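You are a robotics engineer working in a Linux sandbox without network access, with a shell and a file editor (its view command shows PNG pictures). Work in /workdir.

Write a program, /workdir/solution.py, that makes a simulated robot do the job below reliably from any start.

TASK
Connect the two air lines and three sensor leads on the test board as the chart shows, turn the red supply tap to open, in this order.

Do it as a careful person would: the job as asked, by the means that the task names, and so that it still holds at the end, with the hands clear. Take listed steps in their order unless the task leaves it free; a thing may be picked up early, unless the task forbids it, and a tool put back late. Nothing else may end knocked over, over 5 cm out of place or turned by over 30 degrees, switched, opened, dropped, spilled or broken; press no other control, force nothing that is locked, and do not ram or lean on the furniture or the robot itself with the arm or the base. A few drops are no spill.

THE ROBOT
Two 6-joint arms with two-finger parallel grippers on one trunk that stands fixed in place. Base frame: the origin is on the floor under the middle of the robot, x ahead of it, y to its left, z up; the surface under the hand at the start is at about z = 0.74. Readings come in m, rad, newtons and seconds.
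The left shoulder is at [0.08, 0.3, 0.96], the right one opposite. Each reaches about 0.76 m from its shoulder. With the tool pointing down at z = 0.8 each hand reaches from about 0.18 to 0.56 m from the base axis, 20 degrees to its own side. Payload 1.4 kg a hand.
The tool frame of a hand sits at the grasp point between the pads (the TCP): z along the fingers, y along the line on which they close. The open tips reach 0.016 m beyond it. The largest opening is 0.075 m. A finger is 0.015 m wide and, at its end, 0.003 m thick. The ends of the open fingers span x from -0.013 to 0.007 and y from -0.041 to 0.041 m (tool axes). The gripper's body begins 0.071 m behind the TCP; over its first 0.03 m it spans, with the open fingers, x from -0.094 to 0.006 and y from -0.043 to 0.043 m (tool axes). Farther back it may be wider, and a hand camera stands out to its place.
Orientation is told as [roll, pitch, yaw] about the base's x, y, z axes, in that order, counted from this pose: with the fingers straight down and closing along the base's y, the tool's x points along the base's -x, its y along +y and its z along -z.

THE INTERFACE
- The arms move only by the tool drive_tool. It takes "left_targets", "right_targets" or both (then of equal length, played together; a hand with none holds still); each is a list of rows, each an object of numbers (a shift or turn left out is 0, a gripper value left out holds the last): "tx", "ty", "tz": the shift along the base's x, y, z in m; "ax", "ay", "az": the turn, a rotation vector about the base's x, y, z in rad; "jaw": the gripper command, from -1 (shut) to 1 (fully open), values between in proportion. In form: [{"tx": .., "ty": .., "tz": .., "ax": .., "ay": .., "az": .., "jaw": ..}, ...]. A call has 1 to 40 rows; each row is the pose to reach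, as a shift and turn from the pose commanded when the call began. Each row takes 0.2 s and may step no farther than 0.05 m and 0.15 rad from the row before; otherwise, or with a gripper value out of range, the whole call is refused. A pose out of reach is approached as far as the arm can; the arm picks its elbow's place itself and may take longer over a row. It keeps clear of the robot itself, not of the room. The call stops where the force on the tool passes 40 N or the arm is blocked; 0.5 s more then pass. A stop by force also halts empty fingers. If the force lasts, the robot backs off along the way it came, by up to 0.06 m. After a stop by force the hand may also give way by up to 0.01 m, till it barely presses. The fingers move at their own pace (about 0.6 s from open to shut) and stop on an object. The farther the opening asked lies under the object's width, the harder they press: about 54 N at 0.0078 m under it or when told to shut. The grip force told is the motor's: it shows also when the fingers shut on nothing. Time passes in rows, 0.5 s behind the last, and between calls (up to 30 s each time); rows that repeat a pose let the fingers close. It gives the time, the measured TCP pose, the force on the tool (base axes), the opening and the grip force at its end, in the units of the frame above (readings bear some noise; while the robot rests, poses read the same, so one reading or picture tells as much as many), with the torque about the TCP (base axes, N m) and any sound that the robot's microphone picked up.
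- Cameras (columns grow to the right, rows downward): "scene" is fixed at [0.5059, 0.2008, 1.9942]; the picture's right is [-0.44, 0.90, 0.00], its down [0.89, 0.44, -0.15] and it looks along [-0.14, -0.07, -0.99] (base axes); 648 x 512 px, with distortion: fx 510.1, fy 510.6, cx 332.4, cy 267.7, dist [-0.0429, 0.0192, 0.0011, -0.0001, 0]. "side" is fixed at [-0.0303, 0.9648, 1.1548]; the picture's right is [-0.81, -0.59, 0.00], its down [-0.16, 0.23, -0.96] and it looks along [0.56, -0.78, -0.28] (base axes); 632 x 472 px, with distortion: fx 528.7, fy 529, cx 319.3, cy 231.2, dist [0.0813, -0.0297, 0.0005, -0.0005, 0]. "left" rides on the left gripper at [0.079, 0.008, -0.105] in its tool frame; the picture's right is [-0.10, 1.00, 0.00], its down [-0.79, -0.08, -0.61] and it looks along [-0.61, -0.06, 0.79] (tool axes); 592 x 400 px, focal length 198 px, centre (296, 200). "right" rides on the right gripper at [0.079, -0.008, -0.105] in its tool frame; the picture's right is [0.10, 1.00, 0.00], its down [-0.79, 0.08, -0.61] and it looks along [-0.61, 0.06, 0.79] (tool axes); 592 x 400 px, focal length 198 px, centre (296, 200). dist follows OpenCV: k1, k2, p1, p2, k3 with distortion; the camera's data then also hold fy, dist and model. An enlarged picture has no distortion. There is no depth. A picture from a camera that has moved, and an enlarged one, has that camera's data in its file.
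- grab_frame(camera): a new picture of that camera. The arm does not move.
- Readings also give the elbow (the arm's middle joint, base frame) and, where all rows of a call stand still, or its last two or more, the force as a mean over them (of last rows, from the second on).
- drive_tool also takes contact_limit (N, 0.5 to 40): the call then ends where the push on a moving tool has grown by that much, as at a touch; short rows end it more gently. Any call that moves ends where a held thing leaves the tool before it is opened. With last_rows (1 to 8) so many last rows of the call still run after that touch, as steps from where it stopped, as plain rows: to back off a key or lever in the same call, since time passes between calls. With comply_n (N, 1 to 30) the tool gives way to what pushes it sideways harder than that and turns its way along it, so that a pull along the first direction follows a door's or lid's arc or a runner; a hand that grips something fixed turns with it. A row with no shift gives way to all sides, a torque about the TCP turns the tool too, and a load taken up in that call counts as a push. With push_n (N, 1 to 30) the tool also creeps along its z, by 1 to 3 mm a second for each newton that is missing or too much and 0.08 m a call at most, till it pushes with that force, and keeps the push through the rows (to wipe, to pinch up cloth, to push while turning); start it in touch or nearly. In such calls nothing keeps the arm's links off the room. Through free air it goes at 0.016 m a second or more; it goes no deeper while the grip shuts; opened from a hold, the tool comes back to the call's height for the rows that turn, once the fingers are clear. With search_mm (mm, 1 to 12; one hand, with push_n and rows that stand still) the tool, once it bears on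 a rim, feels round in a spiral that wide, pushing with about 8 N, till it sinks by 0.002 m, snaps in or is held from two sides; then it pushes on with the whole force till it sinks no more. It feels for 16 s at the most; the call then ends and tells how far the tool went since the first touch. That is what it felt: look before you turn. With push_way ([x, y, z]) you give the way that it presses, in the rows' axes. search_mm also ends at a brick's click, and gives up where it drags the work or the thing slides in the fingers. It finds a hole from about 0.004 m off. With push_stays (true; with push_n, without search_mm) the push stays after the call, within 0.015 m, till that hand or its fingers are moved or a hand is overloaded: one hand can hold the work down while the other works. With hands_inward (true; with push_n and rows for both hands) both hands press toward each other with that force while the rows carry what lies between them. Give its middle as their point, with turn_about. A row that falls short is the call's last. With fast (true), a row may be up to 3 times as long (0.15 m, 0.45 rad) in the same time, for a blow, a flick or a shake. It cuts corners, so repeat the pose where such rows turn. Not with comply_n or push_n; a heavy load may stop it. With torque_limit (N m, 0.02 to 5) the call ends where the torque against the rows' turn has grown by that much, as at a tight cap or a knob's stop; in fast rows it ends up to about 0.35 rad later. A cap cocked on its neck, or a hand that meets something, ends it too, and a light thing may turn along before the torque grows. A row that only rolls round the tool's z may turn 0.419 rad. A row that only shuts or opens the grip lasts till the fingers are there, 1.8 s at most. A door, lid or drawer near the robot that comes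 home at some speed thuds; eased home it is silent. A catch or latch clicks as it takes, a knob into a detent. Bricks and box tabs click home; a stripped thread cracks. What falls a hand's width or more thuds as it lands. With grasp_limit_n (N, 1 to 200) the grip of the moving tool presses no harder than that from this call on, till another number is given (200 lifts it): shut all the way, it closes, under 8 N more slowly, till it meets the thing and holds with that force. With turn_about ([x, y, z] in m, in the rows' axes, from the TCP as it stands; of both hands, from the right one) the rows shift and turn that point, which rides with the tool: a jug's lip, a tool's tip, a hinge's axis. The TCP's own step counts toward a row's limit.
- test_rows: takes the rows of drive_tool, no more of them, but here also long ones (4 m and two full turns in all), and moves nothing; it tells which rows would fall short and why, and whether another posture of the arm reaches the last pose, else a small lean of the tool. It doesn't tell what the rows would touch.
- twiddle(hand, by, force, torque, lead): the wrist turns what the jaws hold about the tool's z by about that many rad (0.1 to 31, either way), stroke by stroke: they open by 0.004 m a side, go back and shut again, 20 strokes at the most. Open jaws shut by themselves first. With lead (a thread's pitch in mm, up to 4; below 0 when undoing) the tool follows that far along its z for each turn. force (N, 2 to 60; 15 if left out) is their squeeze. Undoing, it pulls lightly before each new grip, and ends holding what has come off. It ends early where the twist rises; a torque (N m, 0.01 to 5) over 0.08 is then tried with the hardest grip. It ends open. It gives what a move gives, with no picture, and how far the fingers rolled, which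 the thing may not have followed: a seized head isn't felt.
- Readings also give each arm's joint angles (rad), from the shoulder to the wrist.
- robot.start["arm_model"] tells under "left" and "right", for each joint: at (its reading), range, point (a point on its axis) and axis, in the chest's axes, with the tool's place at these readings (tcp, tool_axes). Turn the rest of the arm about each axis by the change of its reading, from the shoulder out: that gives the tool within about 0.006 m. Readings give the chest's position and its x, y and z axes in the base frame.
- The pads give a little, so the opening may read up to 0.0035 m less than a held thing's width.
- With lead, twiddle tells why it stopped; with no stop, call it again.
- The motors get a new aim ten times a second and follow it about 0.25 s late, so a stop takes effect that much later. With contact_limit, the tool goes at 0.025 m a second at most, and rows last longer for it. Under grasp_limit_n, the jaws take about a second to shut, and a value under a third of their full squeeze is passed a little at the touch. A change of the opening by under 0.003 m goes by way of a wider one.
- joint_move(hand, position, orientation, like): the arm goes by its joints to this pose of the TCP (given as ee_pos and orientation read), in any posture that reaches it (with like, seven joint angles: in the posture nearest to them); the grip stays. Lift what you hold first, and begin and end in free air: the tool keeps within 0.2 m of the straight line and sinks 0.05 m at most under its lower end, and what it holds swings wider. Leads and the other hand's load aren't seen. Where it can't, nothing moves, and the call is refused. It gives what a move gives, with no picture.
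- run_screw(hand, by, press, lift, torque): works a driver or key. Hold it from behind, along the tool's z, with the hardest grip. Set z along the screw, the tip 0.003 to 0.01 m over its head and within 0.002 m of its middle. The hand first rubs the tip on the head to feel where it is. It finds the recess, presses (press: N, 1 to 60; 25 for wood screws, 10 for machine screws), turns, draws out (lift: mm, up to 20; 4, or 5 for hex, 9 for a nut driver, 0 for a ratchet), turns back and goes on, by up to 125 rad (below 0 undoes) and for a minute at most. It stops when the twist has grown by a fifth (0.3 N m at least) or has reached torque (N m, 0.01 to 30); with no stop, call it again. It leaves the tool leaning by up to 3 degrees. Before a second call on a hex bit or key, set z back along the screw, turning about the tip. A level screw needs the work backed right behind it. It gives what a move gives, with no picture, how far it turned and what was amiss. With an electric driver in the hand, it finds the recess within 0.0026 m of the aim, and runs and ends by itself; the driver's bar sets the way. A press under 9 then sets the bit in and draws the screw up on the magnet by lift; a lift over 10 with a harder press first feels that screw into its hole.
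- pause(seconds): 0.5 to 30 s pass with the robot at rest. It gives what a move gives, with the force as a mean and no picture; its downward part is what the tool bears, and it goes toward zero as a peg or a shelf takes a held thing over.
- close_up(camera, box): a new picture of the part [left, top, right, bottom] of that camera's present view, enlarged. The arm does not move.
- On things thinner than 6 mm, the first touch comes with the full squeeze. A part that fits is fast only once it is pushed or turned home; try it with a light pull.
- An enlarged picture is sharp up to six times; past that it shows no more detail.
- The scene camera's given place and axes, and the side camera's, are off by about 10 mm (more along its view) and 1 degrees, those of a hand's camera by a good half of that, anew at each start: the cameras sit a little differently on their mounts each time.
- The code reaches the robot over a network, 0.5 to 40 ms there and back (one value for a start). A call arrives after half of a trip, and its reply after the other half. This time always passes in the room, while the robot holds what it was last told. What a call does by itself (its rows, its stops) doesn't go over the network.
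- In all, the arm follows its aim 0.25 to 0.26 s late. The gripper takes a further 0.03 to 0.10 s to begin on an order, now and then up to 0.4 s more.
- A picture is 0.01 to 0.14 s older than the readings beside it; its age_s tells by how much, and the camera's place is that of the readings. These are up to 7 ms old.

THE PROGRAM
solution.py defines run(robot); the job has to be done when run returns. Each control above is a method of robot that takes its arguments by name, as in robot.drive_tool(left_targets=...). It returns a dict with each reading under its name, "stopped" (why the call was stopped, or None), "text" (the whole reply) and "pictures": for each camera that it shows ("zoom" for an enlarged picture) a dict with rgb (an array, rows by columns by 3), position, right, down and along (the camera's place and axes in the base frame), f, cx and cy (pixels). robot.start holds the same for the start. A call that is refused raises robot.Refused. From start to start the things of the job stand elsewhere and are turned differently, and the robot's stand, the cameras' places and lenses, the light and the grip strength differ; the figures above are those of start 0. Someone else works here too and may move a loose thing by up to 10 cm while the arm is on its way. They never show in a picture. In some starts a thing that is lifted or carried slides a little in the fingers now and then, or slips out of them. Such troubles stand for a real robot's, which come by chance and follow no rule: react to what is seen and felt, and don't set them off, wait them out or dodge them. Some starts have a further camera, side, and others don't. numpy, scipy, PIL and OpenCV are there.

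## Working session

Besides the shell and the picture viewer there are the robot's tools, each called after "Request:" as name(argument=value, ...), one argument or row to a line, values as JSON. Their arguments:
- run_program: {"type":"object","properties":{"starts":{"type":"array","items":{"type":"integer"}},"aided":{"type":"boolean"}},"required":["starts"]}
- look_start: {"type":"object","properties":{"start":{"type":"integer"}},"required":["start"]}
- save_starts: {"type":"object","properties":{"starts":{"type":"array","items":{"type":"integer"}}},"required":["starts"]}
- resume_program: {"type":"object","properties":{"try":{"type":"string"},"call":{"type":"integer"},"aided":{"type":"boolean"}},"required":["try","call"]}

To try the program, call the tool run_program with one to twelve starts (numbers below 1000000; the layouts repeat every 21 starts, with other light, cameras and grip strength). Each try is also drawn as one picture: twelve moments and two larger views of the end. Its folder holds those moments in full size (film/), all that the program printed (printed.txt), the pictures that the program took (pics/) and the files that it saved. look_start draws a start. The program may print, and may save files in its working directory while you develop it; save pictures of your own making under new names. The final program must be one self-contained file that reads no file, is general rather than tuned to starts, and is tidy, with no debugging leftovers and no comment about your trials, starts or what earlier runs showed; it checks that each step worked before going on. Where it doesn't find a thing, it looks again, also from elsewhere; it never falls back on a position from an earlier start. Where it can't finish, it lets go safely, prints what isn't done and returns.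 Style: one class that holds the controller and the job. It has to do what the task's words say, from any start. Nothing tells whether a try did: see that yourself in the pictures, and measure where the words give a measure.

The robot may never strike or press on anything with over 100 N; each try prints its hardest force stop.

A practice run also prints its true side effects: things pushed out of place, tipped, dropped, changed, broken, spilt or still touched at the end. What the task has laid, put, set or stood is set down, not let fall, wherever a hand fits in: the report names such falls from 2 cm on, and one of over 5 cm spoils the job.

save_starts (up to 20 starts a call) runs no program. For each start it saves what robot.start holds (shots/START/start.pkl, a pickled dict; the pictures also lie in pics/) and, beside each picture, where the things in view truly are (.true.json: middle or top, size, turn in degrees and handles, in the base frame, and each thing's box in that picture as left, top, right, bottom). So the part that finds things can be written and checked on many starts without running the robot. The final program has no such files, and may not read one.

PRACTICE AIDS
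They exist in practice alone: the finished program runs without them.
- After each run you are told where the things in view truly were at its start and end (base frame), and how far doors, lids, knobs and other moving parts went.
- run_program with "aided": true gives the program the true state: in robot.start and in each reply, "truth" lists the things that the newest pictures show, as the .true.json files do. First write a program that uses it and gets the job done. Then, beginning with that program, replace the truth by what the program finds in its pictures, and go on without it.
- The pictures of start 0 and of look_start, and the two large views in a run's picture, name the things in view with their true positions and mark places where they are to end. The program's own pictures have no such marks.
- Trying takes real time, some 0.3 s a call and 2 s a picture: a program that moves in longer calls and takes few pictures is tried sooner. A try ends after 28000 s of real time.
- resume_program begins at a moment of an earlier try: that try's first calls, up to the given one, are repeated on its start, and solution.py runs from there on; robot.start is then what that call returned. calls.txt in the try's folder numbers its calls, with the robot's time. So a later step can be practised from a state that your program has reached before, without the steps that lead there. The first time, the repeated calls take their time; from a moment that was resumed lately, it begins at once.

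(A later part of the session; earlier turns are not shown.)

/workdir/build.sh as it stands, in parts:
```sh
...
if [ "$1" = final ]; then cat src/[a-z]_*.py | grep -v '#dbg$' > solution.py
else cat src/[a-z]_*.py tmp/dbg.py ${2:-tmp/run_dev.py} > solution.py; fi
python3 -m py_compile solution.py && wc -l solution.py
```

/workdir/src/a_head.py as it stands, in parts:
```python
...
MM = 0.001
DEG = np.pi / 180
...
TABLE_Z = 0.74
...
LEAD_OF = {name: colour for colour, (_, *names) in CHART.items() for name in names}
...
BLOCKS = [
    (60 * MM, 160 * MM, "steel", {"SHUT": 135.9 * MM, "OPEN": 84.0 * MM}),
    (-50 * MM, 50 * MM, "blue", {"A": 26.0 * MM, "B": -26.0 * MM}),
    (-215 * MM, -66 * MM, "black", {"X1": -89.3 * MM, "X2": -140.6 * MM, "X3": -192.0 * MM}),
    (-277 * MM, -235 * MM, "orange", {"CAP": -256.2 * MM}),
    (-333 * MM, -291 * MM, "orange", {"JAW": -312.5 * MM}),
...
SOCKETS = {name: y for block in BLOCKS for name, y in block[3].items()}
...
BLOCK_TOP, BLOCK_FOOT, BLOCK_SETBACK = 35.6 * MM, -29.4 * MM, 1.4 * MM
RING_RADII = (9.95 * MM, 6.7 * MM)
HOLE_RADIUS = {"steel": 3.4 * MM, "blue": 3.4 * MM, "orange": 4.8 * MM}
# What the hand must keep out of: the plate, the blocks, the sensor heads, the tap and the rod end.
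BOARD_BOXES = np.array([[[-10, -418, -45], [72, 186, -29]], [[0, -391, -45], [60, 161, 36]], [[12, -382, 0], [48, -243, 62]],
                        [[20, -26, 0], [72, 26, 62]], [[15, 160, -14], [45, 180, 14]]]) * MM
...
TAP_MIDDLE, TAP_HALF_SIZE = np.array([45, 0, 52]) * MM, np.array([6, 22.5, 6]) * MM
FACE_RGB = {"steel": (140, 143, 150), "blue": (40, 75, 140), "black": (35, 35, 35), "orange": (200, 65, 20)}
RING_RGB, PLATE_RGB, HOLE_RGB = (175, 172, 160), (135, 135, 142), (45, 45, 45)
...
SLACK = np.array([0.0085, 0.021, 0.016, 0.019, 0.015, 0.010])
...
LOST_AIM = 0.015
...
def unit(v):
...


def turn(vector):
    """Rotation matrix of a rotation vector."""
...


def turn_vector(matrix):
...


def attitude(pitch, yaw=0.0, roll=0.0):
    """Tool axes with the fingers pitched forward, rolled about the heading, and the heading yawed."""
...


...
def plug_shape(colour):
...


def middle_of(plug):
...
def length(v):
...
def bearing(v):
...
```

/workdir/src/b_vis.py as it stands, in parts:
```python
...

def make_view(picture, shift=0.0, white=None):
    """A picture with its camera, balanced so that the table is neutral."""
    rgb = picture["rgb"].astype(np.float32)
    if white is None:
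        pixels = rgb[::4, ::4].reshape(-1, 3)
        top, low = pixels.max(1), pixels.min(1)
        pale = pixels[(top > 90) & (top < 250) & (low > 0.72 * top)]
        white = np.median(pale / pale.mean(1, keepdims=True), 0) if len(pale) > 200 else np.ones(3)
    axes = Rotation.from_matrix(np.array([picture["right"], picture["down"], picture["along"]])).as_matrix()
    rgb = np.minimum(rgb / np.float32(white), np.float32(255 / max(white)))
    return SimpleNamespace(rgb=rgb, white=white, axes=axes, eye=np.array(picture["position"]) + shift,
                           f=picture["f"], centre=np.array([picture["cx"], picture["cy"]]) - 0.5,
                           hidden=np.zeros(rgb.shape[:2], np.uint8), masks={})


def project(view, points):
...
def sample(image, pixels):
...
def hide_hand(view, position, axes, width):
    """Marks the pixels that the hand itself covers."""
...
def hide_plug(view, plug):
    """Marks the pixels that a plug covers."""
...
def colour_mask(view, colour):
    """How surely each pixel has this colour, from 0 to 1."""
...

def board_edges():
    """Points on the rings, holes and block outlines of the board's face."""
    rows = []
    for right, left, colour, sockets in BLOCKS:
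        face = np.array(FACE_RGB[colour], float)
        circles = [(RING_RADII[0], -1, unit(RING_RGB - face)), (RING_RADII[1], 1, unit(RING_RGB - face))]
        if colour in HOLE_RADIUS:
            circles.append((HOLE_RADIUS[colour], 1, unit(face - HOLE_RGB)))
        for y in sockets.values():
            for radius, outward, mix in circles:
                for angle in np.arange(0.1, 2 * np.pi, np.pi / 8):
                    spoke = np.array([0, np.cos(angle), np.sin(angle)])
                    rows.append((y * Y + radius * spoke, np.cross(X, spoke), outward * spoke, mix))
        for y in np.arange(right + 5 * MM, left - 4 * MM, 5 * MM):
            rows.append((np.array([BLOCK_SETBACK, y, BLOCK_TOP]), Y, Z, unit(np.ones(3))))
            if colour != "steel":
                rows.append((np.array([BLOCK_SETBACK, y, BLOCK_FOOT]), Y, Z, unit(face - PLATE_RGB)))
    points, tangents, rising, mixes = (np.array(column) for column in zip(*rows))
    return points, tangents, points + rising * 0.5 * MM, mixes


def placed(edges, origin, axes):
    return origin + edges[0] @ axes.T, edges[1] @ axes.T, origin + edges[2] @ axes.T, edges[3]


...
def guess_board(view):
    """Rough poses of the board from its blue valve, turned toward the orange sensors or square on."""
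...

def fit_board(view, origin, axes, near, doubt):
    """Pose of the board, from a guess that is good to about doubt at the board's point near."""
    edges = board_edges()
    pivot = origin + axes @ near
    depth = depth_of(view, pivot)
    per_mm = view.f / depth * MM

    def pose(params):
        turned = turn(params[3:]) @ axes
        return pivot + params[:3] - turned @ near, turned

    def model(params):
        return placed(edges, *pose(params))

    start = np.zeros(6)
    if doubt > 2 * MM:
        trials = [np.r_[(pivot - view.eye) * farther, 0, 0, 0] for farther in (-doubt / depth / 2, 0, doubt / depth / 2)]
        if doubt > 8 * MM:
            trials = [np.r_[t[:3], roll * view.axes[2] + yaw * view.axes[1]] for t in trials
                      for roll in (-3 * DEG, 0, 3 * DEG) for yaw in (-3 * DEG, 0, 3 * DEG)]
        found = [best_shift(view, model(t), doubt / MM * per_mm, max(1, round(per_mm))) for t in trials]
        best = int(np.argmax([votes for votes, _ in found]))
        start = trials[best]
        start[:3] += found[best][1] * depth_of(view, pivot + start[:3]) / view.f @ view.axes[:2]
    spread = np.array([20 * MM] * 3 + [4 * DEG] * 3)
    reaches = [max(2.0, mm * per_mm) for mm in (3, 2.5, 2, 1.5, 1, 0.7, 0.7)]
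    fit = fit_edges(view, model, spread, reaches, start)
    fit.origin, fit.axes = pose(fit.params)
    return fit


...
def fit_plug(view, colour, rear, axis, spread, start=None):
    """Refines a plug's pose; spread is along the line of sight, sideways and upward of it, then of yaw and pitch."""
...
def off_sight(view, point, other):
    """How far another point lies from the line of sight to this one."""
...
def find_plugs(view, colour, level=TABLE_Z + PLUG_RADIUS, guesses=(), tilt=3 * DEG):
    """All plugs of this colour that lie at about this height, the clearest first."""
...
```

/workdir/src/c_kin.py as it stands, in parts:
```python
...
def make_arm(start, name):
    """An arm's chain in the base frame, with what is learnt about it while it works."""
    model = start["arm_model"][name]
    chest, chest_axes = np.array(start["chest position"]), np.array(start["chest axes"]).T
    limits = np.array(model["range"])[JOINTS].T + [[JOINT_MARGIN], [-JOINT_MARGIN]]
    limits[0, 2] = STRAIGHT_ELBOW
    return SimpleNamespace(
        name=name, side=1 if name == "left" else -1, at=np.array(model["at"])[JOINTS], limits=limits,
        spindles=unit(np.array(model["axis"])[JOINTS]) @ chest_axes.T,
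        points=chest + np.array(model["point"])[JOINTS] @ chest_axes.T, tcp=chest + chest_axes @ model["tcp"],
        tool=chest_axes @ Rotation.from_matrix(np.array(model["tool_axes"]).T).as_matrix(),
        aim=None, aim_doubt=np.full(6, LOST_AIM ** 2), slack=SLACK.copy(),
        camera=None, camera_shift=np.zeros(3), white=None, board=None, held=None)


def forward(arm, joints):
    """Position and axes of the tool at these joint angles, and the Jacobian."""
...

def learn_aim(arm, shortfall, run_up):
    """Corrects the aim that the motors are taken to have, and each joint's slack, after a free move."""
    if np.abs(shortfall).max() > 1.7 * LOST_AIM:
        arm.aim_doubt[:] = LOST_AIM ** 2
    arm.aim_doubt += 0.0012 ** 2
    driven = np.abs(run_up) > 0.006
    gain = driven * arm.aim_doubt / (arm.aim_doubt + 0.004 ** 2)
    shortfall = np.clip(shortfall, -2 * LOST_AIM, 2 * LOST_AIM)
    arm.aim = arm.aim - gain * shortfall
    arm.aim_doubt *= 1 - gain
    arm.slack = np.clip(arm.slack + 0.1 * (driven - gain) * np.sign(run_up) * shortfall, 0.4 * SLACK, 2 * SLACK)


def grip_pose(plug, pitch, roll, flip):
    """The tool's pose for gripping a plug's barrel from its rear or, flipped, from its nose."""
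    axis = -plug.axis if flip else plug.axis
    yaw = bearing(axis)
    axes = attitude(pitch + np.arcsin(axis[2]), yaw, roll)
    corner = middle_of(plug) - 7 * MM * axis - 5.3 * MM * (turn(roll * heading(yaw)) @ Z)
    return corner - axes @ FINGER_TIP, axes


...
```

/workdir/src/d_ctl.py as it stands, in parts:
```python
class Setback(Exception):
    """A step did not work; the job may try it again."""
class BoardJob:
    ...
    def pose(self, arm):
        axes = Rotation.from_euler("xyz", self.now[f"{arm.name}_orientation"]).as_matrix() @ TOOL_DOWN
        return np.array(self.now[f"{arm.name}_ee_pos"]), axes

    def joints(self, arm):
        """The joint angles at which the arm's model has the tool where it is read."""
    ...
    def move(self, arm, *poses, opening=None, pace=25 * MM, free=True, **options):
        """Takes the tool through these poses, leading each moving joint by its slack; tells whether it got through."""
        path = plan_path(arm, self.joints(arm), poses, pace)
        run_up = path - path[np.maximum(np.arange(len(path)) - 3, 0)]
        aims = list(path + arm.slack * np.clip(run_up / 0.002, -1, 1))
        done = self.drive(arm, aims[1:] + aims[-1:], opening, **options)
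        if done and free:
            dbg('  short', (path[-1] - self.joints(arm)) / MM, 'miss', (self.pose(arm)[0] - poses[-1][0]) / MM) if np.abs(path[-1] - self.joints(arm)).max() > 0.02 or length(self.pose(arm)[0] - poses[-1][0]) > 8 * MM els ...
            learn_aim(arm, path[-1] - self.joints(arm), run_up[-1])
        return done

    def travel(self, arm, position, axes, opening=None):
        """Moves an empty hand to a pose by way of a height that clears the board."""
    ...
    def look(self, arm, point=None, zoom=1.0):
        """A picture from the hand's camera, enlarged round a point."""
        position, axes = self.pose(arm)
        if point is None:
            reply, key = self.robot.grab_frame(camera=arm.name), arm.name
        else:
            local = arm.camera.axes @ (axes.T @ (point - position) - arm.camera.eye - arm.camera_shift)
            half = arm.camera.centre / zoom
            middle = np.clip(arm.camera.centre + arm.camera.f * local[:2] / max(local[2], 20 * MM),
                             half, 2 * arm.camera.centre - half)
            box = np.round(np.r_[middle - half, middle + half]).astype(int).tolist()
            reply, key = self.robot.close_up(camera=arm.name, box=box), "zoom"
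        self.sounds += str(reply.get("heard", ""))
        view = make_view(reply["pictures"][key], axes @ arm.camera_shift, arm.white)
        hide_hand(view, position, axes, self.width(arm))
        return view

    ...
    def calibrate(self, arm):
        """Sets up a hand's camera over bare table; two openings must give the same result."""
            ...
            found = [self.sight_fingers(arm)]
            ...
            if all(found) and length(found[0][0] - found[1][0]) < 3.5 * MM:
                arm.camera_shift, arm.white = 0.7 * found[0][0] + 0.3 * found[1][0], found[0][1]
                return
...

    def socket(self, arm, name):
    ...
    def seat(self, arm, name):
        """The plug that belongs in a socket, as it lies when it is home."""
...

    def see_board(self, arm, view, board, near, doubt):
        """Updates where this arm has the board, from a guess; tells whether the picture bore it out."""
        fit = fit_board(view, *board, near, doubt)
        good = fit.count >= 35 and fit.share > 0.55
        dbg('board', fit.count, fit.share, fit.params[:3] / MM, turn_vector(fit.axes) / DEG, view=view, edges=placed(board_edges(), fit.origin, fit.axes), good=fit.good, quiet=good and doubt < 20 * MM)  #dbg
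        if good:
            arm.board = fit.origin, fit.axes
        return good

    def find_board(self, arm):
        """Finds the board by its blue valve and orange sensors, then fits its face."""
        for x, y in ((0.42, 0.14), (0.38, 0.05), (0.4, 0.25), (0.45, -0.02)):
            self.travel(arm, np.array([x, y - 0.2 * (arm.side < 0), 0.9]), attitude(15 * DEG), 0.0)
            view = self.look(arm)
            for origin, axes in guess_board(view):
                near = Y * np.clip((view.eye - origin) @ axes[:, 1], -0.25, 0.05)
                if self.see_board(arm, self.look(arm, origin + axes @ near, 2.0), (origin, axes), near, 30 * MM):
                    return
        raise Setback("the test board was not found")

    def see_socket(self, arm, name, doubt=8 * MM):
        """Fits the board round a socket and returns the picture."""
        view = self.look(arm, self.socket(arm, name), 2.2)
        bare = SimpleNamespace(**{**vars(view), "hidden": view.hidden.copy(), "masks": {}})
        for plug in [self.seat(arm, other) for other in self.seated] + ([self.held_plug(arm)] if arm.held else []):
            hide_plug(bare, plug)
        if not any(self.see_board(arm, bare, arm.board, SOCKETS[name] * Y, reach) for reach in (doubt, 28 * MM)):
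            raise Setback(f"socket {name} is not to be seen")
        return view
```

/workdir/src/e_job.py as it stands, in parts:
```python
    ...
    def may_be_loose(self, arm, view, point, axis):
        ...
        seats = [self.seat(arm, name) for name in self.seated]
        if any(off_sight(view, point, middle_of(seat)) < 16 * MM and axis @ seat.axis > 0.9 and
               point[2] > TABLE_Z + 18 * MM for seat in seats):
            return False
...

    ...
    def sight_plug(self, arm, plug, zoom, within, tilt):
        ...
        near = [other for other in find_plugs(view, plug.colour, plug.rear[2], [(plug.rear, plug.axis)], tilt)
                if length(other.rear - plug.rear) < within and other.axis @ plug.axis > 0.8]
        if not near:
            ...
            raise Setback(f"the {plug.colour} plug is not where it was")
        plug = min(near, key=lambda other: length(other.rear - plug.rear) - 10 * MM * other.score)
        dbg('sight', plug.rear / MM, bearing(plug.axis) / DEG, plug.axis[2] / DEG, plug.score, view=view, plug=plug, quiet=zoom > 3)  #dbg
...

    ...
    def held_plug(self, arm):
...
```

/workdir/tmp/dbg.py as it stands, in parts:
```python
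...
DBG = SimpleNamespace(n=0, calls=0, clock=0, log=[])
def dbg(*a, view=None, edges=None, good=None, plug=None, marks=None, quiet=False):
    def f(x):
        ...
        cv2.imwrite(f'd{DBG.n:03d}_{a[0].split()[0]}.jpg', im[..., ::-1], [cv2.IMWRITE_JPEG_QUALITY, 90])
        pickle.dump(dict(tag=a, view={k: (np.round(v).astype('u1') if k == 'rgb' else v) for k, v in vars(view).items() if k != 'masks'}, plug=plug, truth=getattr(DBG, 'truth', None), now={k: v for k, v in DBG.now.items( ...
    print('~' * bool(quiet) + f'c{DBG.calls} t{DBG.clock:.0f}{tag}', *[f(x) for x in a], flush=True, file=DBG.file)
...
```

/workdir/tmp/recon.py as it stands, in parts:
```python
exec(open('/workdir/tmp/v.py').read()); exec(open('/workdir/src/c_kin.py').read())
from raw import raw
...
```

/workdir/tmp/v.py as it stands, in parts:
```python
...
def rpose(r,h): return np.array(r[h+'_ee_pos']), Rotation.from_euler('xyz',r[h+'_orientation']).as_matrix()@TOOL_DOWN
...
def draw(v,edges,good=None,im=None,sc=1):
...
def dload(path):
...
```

View /workdir/tmp/m.png

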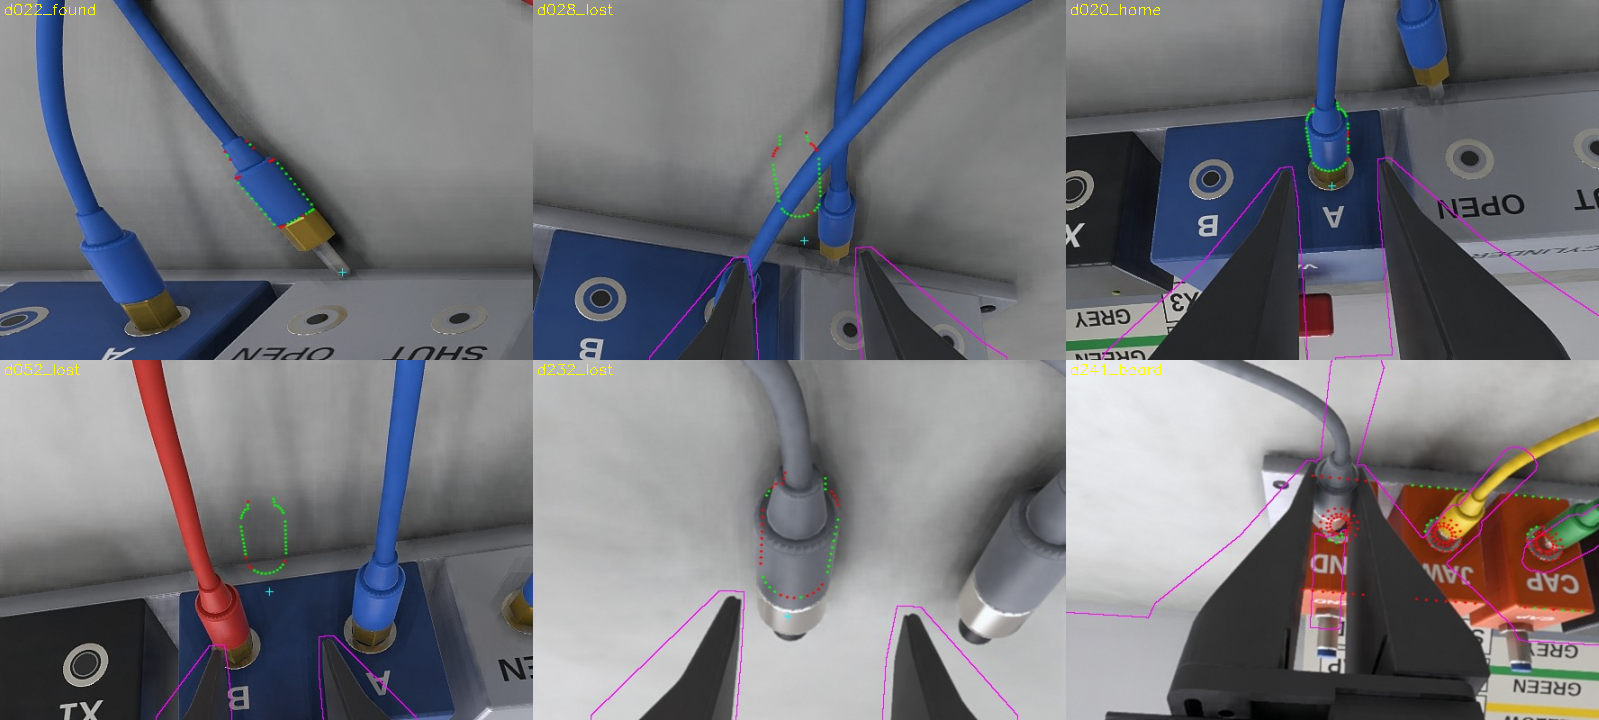

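```bash
cd /workdir && python3 - <<'E'
exec(open('tmp/v.py').read())
ims=[]
for f in ('013_start1/d108','013_start1/d162','013_start4/d241','009_start4/d057'):
    d=dload(f'runs/{f}.pkl'); im=cv2.resize(np.clip(d['v'].rgb,0,255).astype('u1'),None,fx=1.35,fy=1.35,interpolation=cv2.INTER_CUBIC); ims.append(im[...,::-1])
cv2.imwrite('tmp/m.png',np.vstack([np.hstack(ims[:2]),np.hstack(ims[2:])]))
E
grep -B22 -m1 "no red plug" runs/013_start4/log.txt | grep -v '^~' | cut -c1-170 | tail -8; grep "=====\|snap\|pressed" runs/013_start4/log.txt | grep -v '^~'| cut -c1-130 | head -16
```

```text
c115 t131 snap 27 ((247 266 523 82) (436 189 782 1))
c119 t135<60> home B [-1.5 -0.3 0.1] 1 0.955
c126 t143   short [-5.8 -18.3 53.1 -26.0 -7.3 5.7] miss [3.3 -0.1 4.5]
c137 t154<65> found red [418 192 779] -1.83 0.504  not loose
c148 t163<69> found red [419 180 778] -1.4 0.555  not loose
c149 t168   short [6 -45 101 -47 2 2] miss [-1.7 2.4 2.0]
c150 t168 plans 9 () truth (((247 266 523 82) (436 189 782 1)))
c150 t168 SETBACK no red plug is within reach
c18 t18 ===== blue A [371 355 744] -4.91
c38 t40 pressed 12 [8.3 0.2 1.0] [-9.9 1.7 -3.9] ((369 390 748 42) (430 241 782 0))
c39 t42 snap 20 ((369 390 748 43) (436 241 782 0))
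c47 t52 ===== blue OPEN [350 378 743] 41
c63 t71 pressed 12 [4.5 -0.1 0.4] [-8.7 0.8 -4.6] ((425 299 783 1) (436 241 782 0))
c65 t73 pressed 20 [11.5 -0.0 0.7] [-1.10 -0.10 0.00] ((432 299 782 0) (436 241 782 0))
c66 t75 snap 27 ((436 299 782 0) (436 241 782 0))
c77 t88 ===== red B [515 529 744] 0.0462
c105 t120 pressed 12 [2.5 -0.1 0.5] [-10.8 1.2 -3.3] ((244 273 515 84) (426 189 783 0))
c112 t126 pressed 12 [6.8 -0.0 0.8] [-10.4 -0.7 -6.3] ((249 265 517 82) (429 189 782 0))
c114 t128 pressed 20 [9.9 -0.4 0.8] [-0.50 -1.20 -1.00] ((249 264 518 82) (431 189 782 0))
c115 t131 snap 27 ((247 266 523 82) (436 189 782 1))
c326 t356 ===== yellow JAW [380 -224 740] 18.4
c344 t380 pressed 12 [5.6 0.0 -0.1] [-11.9 -2.5 -1.3] ((428 -96 783 0) (434 -261 748 -9))
c345 t381 snap 20 ((433 -96 782 0) (434 -261 748 -9))
c353 t390 ===== yellow X1 [405 -257 740] -9.72
```

View /workdir/tmp/m.png

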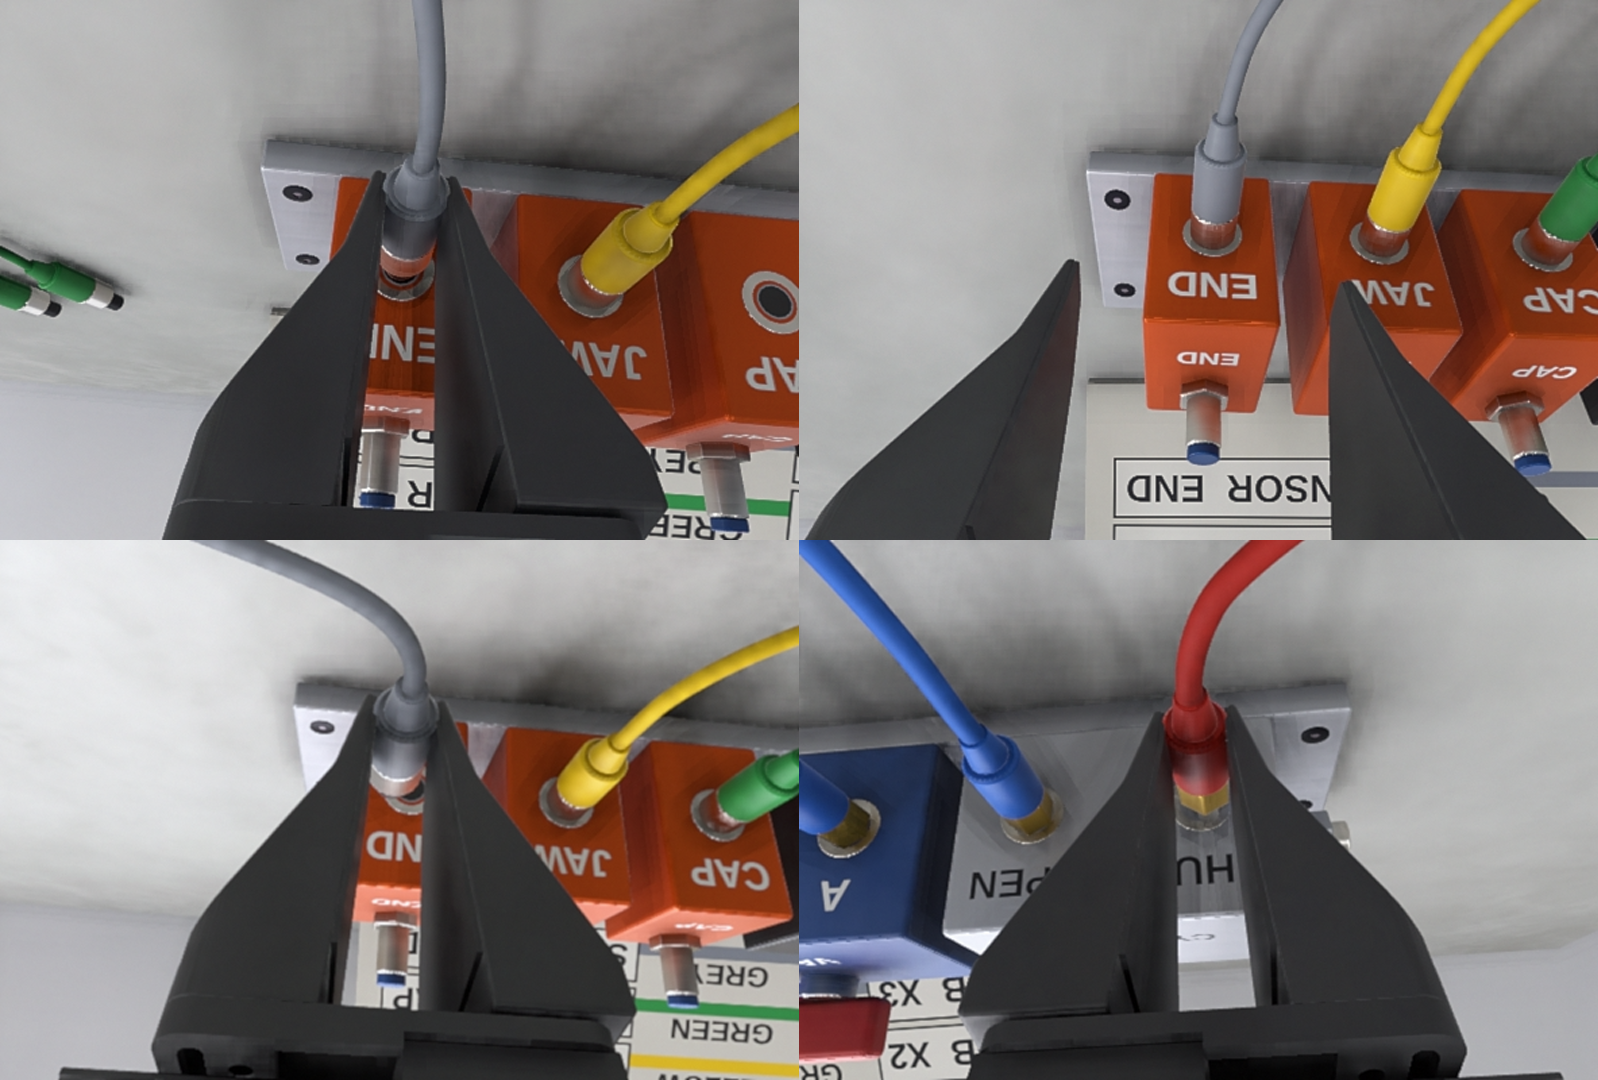

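```bash
cd /workdir && cat > tmp/t_screw.py <<'E'
exec(open('tmp/v.py').read())
import re
# rectify the plate's top from good board fits
ims=[]
for run in ('013_start1','013_start4','013_start17'):
  for l in open(f'runs/{run}/log.txt'):
    m=re.match(r'~?c(\d+) t\d+<(\d+)> home (\w+)',l)
    if not m: continue
    n=int(m[2]); d=dload(f'runs/{run}/d{n:03d}.pkl'); v=d['v']
    if m[3] not in ('END','SHUT','OPEN','JAW'): continue
    p=d['plug']; r=np.array(dload(f'runs/{run}/d{n-1:03d}.pkl')['tag'][4]); ax=turn(r*DEG)
    o=p.rear+ax[:,0]*plug_shape(p.colour).home-ax[:,1]*SOCKETS[m[3]]
    f=fit_board(v,o,ax,SOCKETS[m[3]]*Y,5*MM)
    y0=-430 if SOCKETS[m[3]]<0 else 130
    xs,ys=np.arange(-20,80,0.25),np.arange(y0,y0+70,0.25)
    P=np.stack(np.broadcast_arrays(xs[:,None],ys[None,:],-29.4),-1)*MM
    im=np.clip(sample(v.rgb,project(v,f.origin+P@f.axes.T)),0,255).astype('u1')[...,::-1].copy()
    g=cv2.GaussianBlur(im.max(-1),(0,0),1)
    n_,lab,st,mid=cv2.connectedComponentsWithStats((g<75).astype('u1'))
    print(run,m[3],f.count,round(f.share,2),[(round(-20+c[1]/4,1),round(y0+c[0]/4,1),round(s[3]/8,1),round(s[2]/8,1)) for s,c in zip(st[1:],mid[1:]) if 300<s[4]<2500])
    for k in range(0,400,40): cv2.line(im,(0,k),(8,k),(0,255,255))
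    for k in range(0,280,40): cv2.line(im,(k,0),(k,8),(0,255,255))
    ims.append(im)
d=dload('runs/013_start4/d232.pkl'); v=d['v']
g=np.dstack([colour_mask(v,'grey')*255]*3).astype('u1')
sm=cv2.GaussianBlur(v.rgb,(0,0),1); c=np.log(sm[...,2]+8)-np.log(sm[...,0]+8)
h=np.dstack([np.clip(128+c*1000,0,255)]*3).astype('u1')
top=np.hstack(ims[:5]); bot=np.hstack([g,h]); W=max(top.shape[1],bot.shape[1])
cv2.imwrite('tmp/m.png',np.vstack([np.pad(i,((0,0),(0,W-i.shape[1]),(0,0))) for i in (top,bot)]))
print(v.white,[(round(p.score,2),p.share) for p in find_plugs(v,'grey',d['plug'].rear[2],[(d['plug'].rear,d['plug'].axis)])], fit_plug(v,'grey',d['plug'].rear,d['plug'].axis,(15*MM,)*3+(15*DEG,5*DEG)).score)
E
python3 tmp/t_screw.py | sed 's/np.float64//g'
```

```text
013_start1 JAW 151 0.73 [((15.5), (-403.8), (4.8), (4.6))]
013_start1 END 101 0.58 [((-12.6), (-376.5), (1.6), (6.4)), ((15.3), (-403.3), (4.9), (4.5))]
013_start4 OPEN 145 0.62 [((15.4), (175.6), (5.0), (4.8)), ((48.1), (150.7), (7.4), (5.0))]
013_start4 JAW 167 0.78 [((-12.9), (-366.9), (2.2), (8.8))]
013_start17 OPEN 157 0.66 [((15.7), (175.7), (5.4), (5.1)), ((57.4), (152.7), (9.4), (5.6))]
[1.02 0.99 0.99] [(np.float32(1.0), (0.6818181818181818)), (np.float32(0.81), (0.8064516129032258))] 0.9999771
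```

View /workdir/tmp/m.png

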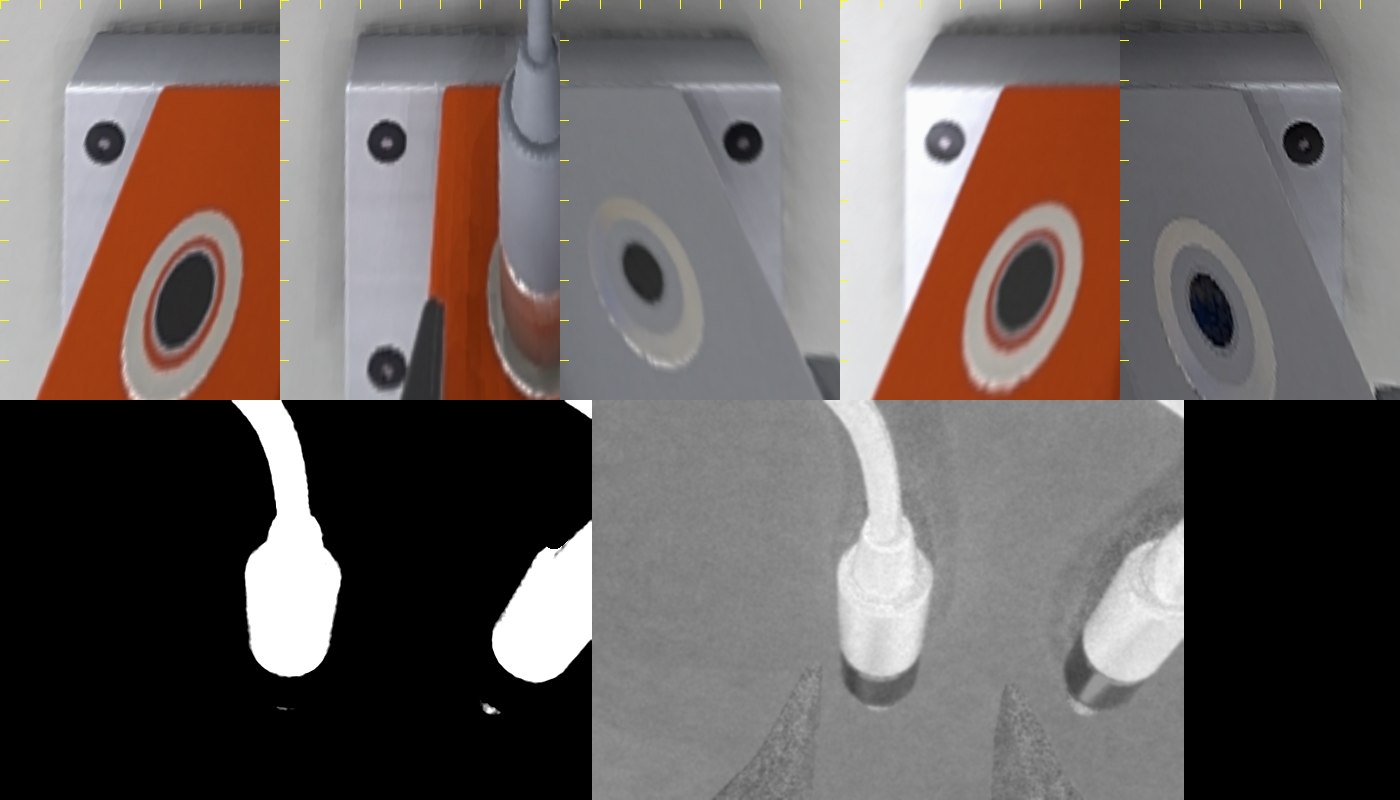

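```bash
cd /workdir && cat > tmp/t_top.py <<'E'
exec(open('tmp/v.py').read())
ims=[]
for f,y0 in (('013_start17/d001',-160),('013_start1/d052',-400),('013_start1/d162',-430)):
    d=dload(f'runs/{f}.pkl'); v=d['v']
    by={'013_start17':0.165,'013_start1':0.165}[f.split('/')[0]]
    ax=turn(np.array(d['tag'][4])*DEG) if 'd162' not in f else turn(np.array([-1.6,4,1.3])*DEG)
    near=Y*(-0.05 if y0>-200 else -0.25 if y0>-420 else -0.37)
    best=None
    for dx in (-0.02,0,0.02):
      for dz in (-0.02,0,0.02):
        o=np.array([0.449+dx,by,0.782+dz])+near-ax@near
        ff=fit_board(v,o,ax,near,25*MM)
        if best is None or ff.count>best.count: best=ff
    print(best.count,best.share,best.origin)
    xs,ys=np.arange(-10,100,0.5),np.arange(y0,y0+330,0.5)
    for z in (35.6,)+((58,) if y0>-200 else ()):
        P=np.stack(np.broadcast_arrays(xs[:,None],ys[None,:],z),-1)*MM
        im=np.clip(sample(v.rgb,project(v,best.origin+P@best.axes.T)),0,255).astype('u1')[...,::-1].copy()
        for k in range(0,220,20):
            for c in range(0,660,20): cv2.circle(im,(c,k),1,(0,255,255))
        ims.append(im)
cv2.imwrite('tmp/m.png',np.vstack([np.hstack(ims[:2]),np.hstack(ims[2:])]))
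E
python3 tmp/t_top.py; awk '/===== grey/{f=1} f' runs/013_start4/log.txt | grep -v "wide\|found" | cut -c1-150 | head -24
```

```text
322 0.8632707774798928 [0.46 0.16 0.79]
271 0.8065476190476191 [0.44 0.16 0.77]
34 0.918918918918919 [0.44 0.17 0.77]
c478 t530 ===== grey END [634 -331 726] -42
c479 t535   short [-1.1 26.0 -67.7 34.4 2.6 12.6] miss [-5.9 0.7 -4.5]
c480 t535<222> sight [650 -338 732] -41.8 0.402 0.701
c481 t537   short [-4.3 23.4 -23.1 1.1 1.4 5.4] miss [-14.2 2.8 -10.4]
~c482 t537<223> sight [643 -334 739] -41.3 0.406 0.942
~c484 t540<224> sight [640 -332 740] -41.1 -0.458 0.932
c484 t540 grip miss [-4.4 -5.0 0.5] -0.458 0.932 [-0.8 1.2 6.6]
~c486 t542<225> sight [641 -333 739] -41.2 -0.276 0.946
c486 t542 grip miss [-5.4 -5.2 1.1] -0.276 0.946 [-1.4 1.6 8.0]
~c488 t544<226> sight [643 -334 738] -41.8 0.56 0.957
c488 t544 grip miss [-6.8 -5.6 1.9] 0.56 0.957 [-9.5 0.9 6.8]
c488 t544 SETBACK the fingers do not get round the grey plug
c490 t547   short [-0.3 -30.6 2.8 -13.0 -1.1 1.0] miss [-8.1 0.1 -16.4]
c491 t549   short [-3.0 3.8 -9.9 6.8 0.8 1.9] miss [-7.1 2.1 4.1]
c492 t552   short [1.1 22.5 -38.1 -19.7 1.7 1.3] miss [-14.4 -0.9 1.3]
c495 t555   short [-4.8 -26.7 65.6 -5.6 -2.3 4.1] miss [12.9 1.6 4.7]
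c497 t555 plans 2 ((grey (0 [28.0 0.0 0.0])) (grey (0 [28.0 0.0 0.0]))) truth (((644 -342 747 -42) (618 -377 748 -40)))
c497 t555 ===== grey END [604 -372 723] -41.7
c498 t560   short [-6.7 4.3 14.7 -4.4 -15.5 3.5] miss [4.3 0.6 6.8]
c499 t560<231> sight [616 -376 730] -42.4 0.437 0.653
c501 t562<232> lost ((644 -342 747 -42) (618 -377 748 -40))
c501 t562 SETBACK the grey plug is not where it was
c508 t572   short [-2.9 10.5 -16.3 20.2 -4.1 -6.8] miss [1.50 0.93 0.30]
c510 t572 plans 2 ((grey (0 [28.0 0.0 0.0])) (grey (0 [28.0 0.0 0.0]))) truth (((644 -342 747 -42) (618 -377 748 -40)))
```

View /workdir/tmp/m.png

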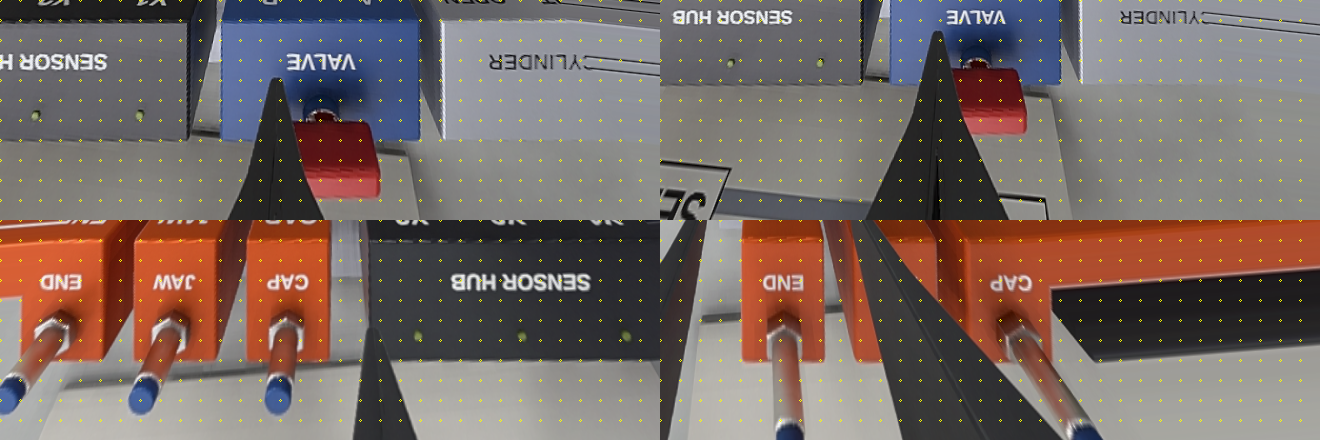

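```bash
cd /workdir && python3 - <<'E'
def sub(p,*pairs):
    s=open(p).read()
    for a,b in pairs:
        assert s.count(a)==1,(p,a,s.count(a))
        s=s.replace(a,b)
    open(p,'w').write(s)
open('tmp/sub.py','w').write('''def sub(p,*pairs):
    p='/workdir/src/'+p; s=open(p).read()
    for a,b in pairs:
        assert s.count(a)==1,(p,a,s.count(a))
        s=s.replace(a,b)
    open(p,'w').write(s)
def between(p,a,b,new):
    p='/workdir/src/'+p; s=open(p).read()
    assert s.count(a)==1,(p,a,s.count(a))
    i=s.index(a); j=s.index(b,i+1) if b else len(s)
    open(p,'w').write(s[:i]+new+s[j:])
''')
exec(open('tmp/sub.py').read())
between('a_head.py','BOARD_BOXES =','FACE_RGB','''BOARD_BOXES = np.array([[[0, -414, -45], [86, 186, -29]], [[0, -391, -45], [60, 161, 36]], [[38, -377, 0], [54, -248, 66]],
                        [[22, -24, 0], [70, 24, 62]], [[15, 160, -14], [45, 180, 14]]]) * MM
BOARD_ENDS = {"left": 186 * MM, "right": -414 * MM}
SCREWS = [np.array([x, y, -29.4]) * MM for x in (15.5, 72) for y in (175.6, -403.6)]
TAP_MIDDLE, TAP_HALF_SIZE = np.array([46, 0, 52]) * MM, np.array([6, 22.5, 6]) * MM
''')
between('b_vis.py','def board_edges():','def placed','''def board_edges(eye, filled):
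    """Points on the rings, holes, screws and block outlines that show from this place in the board's frame."""
    rows = []
    angles = np.arange(0.1, 2 * np.pi, np.pi / 8)
    for right, left, colour, sockets in BLOCKS:
        face = np.array(FACE_RGB[colour], float)
        circles = [(RING_RADII[0], -1, unit(RING_RGB - face)), (RING_RADII[1], 1, unit(RING_RGB - face))]
        if colour in HOLE_RADIUS:
            circles.append((HOLE_RADIUS[colour], 1, unit(face - HOLE_RGB)))
        for name, y in sockets.items():
            for radius, outward, mix in circles[:1] if name in filled else circles:
                for spoke in np.outer(np.cos(angles), Y) + np.outer(np.sin(angles), Z):
                    if name not in filled or spoke @ unit((eye - y * Y) * (0, 1, 1)) > -0.4:
                        rows.append((y * Y + radius * spoke, np.cross(X, spoke), outward * spoke, mix))
        for y in np.arange(right + 5 * MM, left - 4 * MM, 5 * MM):
            rows.append((np.array([BLOCK_SETBACK, y, BLOCK_TOP]), Y, Z, unit(np.ones(3))))
            if colour != "steel":
                rows.append((np.array([BLOCK_SETBACK, y, BLOCK_FOOT]), Y, Z, unit(face - PLATE_RGB)))
        for y, inward in ((right, 1), (left, -1)) if colour != "steel" else ():
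            for z in np.arange(BLOCK_FOOT + 4 * MM, 10 * MM, 4 * MM):
                if 0 < inward * (eye[1] - y) * (z - BLOCK_FOOT) < 11 * MM * (eye[2] - z):
                    rows.append((np.array([BLOCK_SETBACK, y, z]), Z, inward * Y, unit(face - PLATE_RGB)))
    for screw in SCREWS:
        if np.sign(screw[1]) * (screw[1] - eye[1]) * screw[0] < 10 * MM * (screw[0] - eye[0]):
            rows += [(screw + 5 * MM * spoke, np.cross(Z, spoke), spoke, unit(np.ones(3))) for spoke in map(heading, angles)]
    points, tangents, rising, mixes = (np.array(column) for column in zip(*rows))
    return points, tangents, points + rising * 0.5 * MM, mixes


''')
sub('b_vis.py',('def fit_board(view, origin, axes, near, doubt):','def fit_board(view, origin, axes, near, doubt, filled):'),
 ('    edges = board_edges()\n','    edges = board_edges((view.eye - origin) @ axes, filled)\n'),
 ('''        if doubt > 8 * MM:
''','''        if doubt > 25 * MM:
'''),
 ('[4 * DEG] * 3)','[(5 if doubt > 25 * MM else 2) * DEG] * 3)'),
 ('''    fit.origin, fit.axes = pose(fit.params)
''','''    fit.origin, fit.axes = pose(fit.params)
    fit.edges = model(fit.params)  #dbg
'''),
 ('def make_view(picture, shift=0.0, white=None):','def make_view(picture, white=None):'),
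 ('eye=np.array(picture["position"]) + shift,','eye=np.array(picture["position"]),'))
between('c_kin.py','def learn_aim','def grip_pose','''def learn_aim(arm, goal, reached, run_up):
    """Corrects the aim that the motors are taken to have, and each joint's slack, after a free move."""
    noise = np.sum((np.linalg.pinv(forward(arm, goal)[2])[:, :3] * 1.1 * MM) ** 2, 1) + 0.002 ** 2
    shortfall = goal - reached
    arm.aim_doubt += 0.0012 ** 2
    if np.any(shortfall ** 2 > 16 * (noise + arm.aim_doubt)):
        arm.aim_doubt[:] = LOST_AIM ** 2
    driven = np.abs(run_up) > 0.006
    gain = driven * arm.aim_doubt / (arm.aim_doubt + noise)
    change = gain * shortfall
    arm.aim = arm.aim - change / max(np.abs(change).max() / (2 * LOST_AIM), 1)
    arm.aim_doubt *= 1 - gain
    weight = driven * 0.0012 ** 2 / (0.0012 ** 2 + noise) * (1 - gain)
    arm.slack = np.clip(arm.slack + np.minimum(weight, 0.1) * np.sign(run_up) * shortfall, 0.4 * SLACK, 2 * SLACK)


''')
sub('c_kin.py',('camera=None, camera_shift=np.zeros(3), white=None','twist=np.eye(3), camera=None, white=None'))
sub('d_ctl.py',('''        return np.array(self.now[f"{arm.name}_ee_pos"]), axes
''','''        return np.array(self.now[f"{arm.name}_ee_pos"]), axes @ arm.twist
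'''),
('learn_aim(arm, path[-1] - self.joints(arm), run_up[-1])','learn_aim(arm, path[-1], self.joints(arm), run_up[-1])'),
(' - arm.camera.eye - arm.camera_shift)',' - arm.camera.eye)'),
('''        view = make_view(reply["pictures"][key], axes @ arm.camera_shift, arm.white)
''','''        view = make_view(reply["pictures"][key], arm.white)
        view.eye, view.axes = position + axes @ arm.camera.eye, arm.camera.axes @ axes.T
'''),
('arm.camera_shift, arm.white = 0.7 * found[0][0] + 0.3 * found[1][0], found[0][1]','''arm.camera.eye += 0.7 * found[0][0] + 0.3 * found[1][0]
                arm.white = found[0][1]'''))
between('d_ctl.py','    def see_board(',None,'''    def see_board(self, arm, view, board, near, doubt):
        """Updates where this arm has the board, from a guess; tells whether the picture bore it out."""
        fit = fit_board(view, *board, near, doubt, self.seated)
        good = fit.count >= 35 and fit.share > 0.5
        dbg('board', fit.count, fit.share, fit.params[:3] / MM, turn_vector(fit.axes) / DEG, view=view, edges=fit.edges, good=fit.good, quiet=good and doubt < 20 * MM and fit.share > 0.65, extra=(board, near, doubt, set(self.seated), fit.origin, fit.axes))  #dbg
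        if good:
            arm.board = fit.origin, fit.axes
        return good

    def level_hand(self, arm):
        """Takes the board's seeming lean for an error in how the hand's attitude is read."""
        position, axes = self.pose(arm)
        origin, lean = arm.board
        square = np.eye(3) if abs(bearing(lean[:, 0])) < 8 * DEG else turn(bearing(lean[:, 0]) * Z)
        change = axes.T @ square @ lean.T @ axes
        arm.twist, arm.tool = arm.twist @ change, arm.tool @ change
        arm.board = position + square @ lean.T @ (origin - position), square

    def find_board(self, arm):
        """Finds the board by its blue valve and orange sensors, then fits its face."""
        for x, y in ((0.42, 0.14), (0.38, 0.05), (0.4, 0.25), (0.45, -0.02)):
            self.travel(arm, np.array([x, y - 0.2 * (arm.side < 0), 0.9]), attitude(15 * DEG), 0.0)
            view = self.look(arm)
            for origin, axes in guess_board(view):
                near = Y * np.clip((view.eye - origin) @ axes[:, 1], -0.25, 0.05)
                if self.see_board(arm, self.look(arm, origin + axes @ near, 2.0), (origin, axes), near, 30 * MM):
                    self.level_hand(arm)
                    name = "A" if arm.side > 0 else "CAP"
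                    self.travel(arm, self.socket(arm, name) + np.array([-70, 0, 45]) * MM, attitude(26 * DEG))
                    self.see_socket(arm, name, 30 * MM)
                    self.level_hand(arm)
                    return
        raise Setback("the test board was not found")

    def see_socket(self, arm, name, doubt=8 * MM):
        """Fits the board round a socket and returns the picture."""
        view = self.look(arm, arm.board[0] + arm.board[1][:, 1] * np.clip(SOCKETS[name], -0.335, 0.1), 2.2)
        if arm.held:
            hide_plug(view, self.held_plug(arm))
        if not any(self.see_board(arm, view, arm.board, SOCKETS[name] * Y, reach) for reach in (doubt, 30 * MM)):
            raise Setback(f"socket {name} is not to be seen")
        return view
''')
sub('e_job.py',('''        if any(off_sight(view, point, middle_of(seat)) < 16 * MM and axis @ seat.axis > 0.9 and
               point[2] > TABLE_Z + 18 * MM for seat in seats):''','''        if any(off_sight(view, point, middle_of(seat)) < 16 * MM and axis @ seat.axis > 0.9 for seat in seats):'''),
('''                if length(other.rear - plug.rear) < within and other.axis @ plug.axis > 0.8]''',
 '''                if off_sight(view, other.rear, plug.rear) < within and other.axis @ plug.axis > 0.8
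                and other.rear[2] < plug.rear[2] + 20 * MM]'''),
('key=lambda other: length(other.rear - plug.rear) - 10 * MM * other.score','key=lambda other: off_sight(view, other.rear, plug.rear) - 10 * MM * other.score'))
s=open('tmp/dbg.py').read()
s=s.replace("quiet=False):","quiet=False, extra=None):").replace("dict(tag=a,","dict(tag=a, extra=extra,")
open('tmp/dbg.py','w').write(s)
E
cat > tmp/t_b2.py <<'E'
exec(open('tmp/v.py').read())
ims=[]
for f,by,name,filled,r in (('013_start1/d108',0.165,'END','JAW X1',(-1.5,3.5,.7)),('013_start1/d162',0.165,'END','JAW X1 END CAP X2 X3',(-1.5,3.8,1.3)),('013_start4/d241',0.215,'END','JAW X1 CAP X2',(-.8,4.4,-.7)),('009_start4/d057',0.215,'SHUT','A OPEN',(0.3,.5,-2.2))):
    d=dload(f'runs/{f}.pkl'); v=d['v']; h='left' if name=='SHUT' else 'right'
    v.hidden[:]=0; p,a=rpose(d['now'],h); hide_hand(v,p,a,d['now'][h+'_width'])
    if d['now'][h+'_width']<0.02: hide_plug(v,SimpleNamespace(colour=LEAD_OF[name],rear=p+a@np.array([7,0,9.5])*MM,axis=a@np.array([-0.88,0,0.47])))
    ax=turn(np.array(r)*DEG); near=SOCKETS[name]*Y; res=[]
    for k in range(6):
        s=p+ax@(np.array([0.449,by+near[1],0.782])-p)+np.random.randn(3)*0.005
        ff=fit_board(v,s-ax@near,ax,near,20*MM,set(filled.split())); res.append((ff.count,round(ff.share,2),np.round((ff.origin+ff.axes@near)/MM,1)))
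    print(f,res); ims.append(draw(v,ff.edges,ff.good,sc=1.3)[...,::-1])
cv2.imwrite('tmp/m.png',np.vstack([np.hstack(ims[:2]),np.hstack(ims[2:])]))
E
python3 tmp/t_b2.py | sed 's/np.float64//g; s/array//g'
```

```text
013_start1/d108 [(93, (0.89), ([ 450.2, -203.3,  774.9])), (94, (0.9), ([ 450.1, -203.3,  775. ])), (92, (0.87), ([ 450.3, -203.3,  774.9])), (95, (0.9), ([ 450.2, -203.3,  774.9])), (92, (0.88), ([ 450.1, -203.3,  775. ])), (94, (0.89), ([ 450.1, -203.3,  775. ]))]
013_start1/d162 [(78, (0.73), ([ 447.2, -202.1,  776.5])), (93, (0.76), ([ 447.2, -202.1,  776.5])), (98, (0.8), ([ 447.2, -202.1,  776.5])), (99, (0.82), ([ 447.2, -202.1,  776.5])), (99, (0.82), ([ 447.2, -202.1,  776.5])), (95, (0.79), ([ 447.2, -202.1,  776.5]))]
013_start4/d241 [(53, (0.85), ([ 450.5, -157.4,  770.6])), (58, (0.92), ([ 450.5, -157.4,  770.6])), (52, (0.83), ([ 450.2, -157.4,  770.8])), (54, (0.86), ([ 450.5, -157.3,  770.6])), (56, (0.89), ([ 450.5, -157.4,  770.7])), (55, (0.87), ([ 450.3, -157.4,  770.7]))]
009_start4/d057 [(41, (0.76), ([449.8, 349.1, 782.3])), (46, (0.85), ([449.7, 349.1, 782.4])), (45, (0.82), ([449.6, 349.1, 782.4])), (41, (0.76), ([449.6, 349.1, 782.4])), (43, (0.78), ([449.8, 349. , 782.3])), (44, (0.81), ([449.8, 349.1, 782.3]))]
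```

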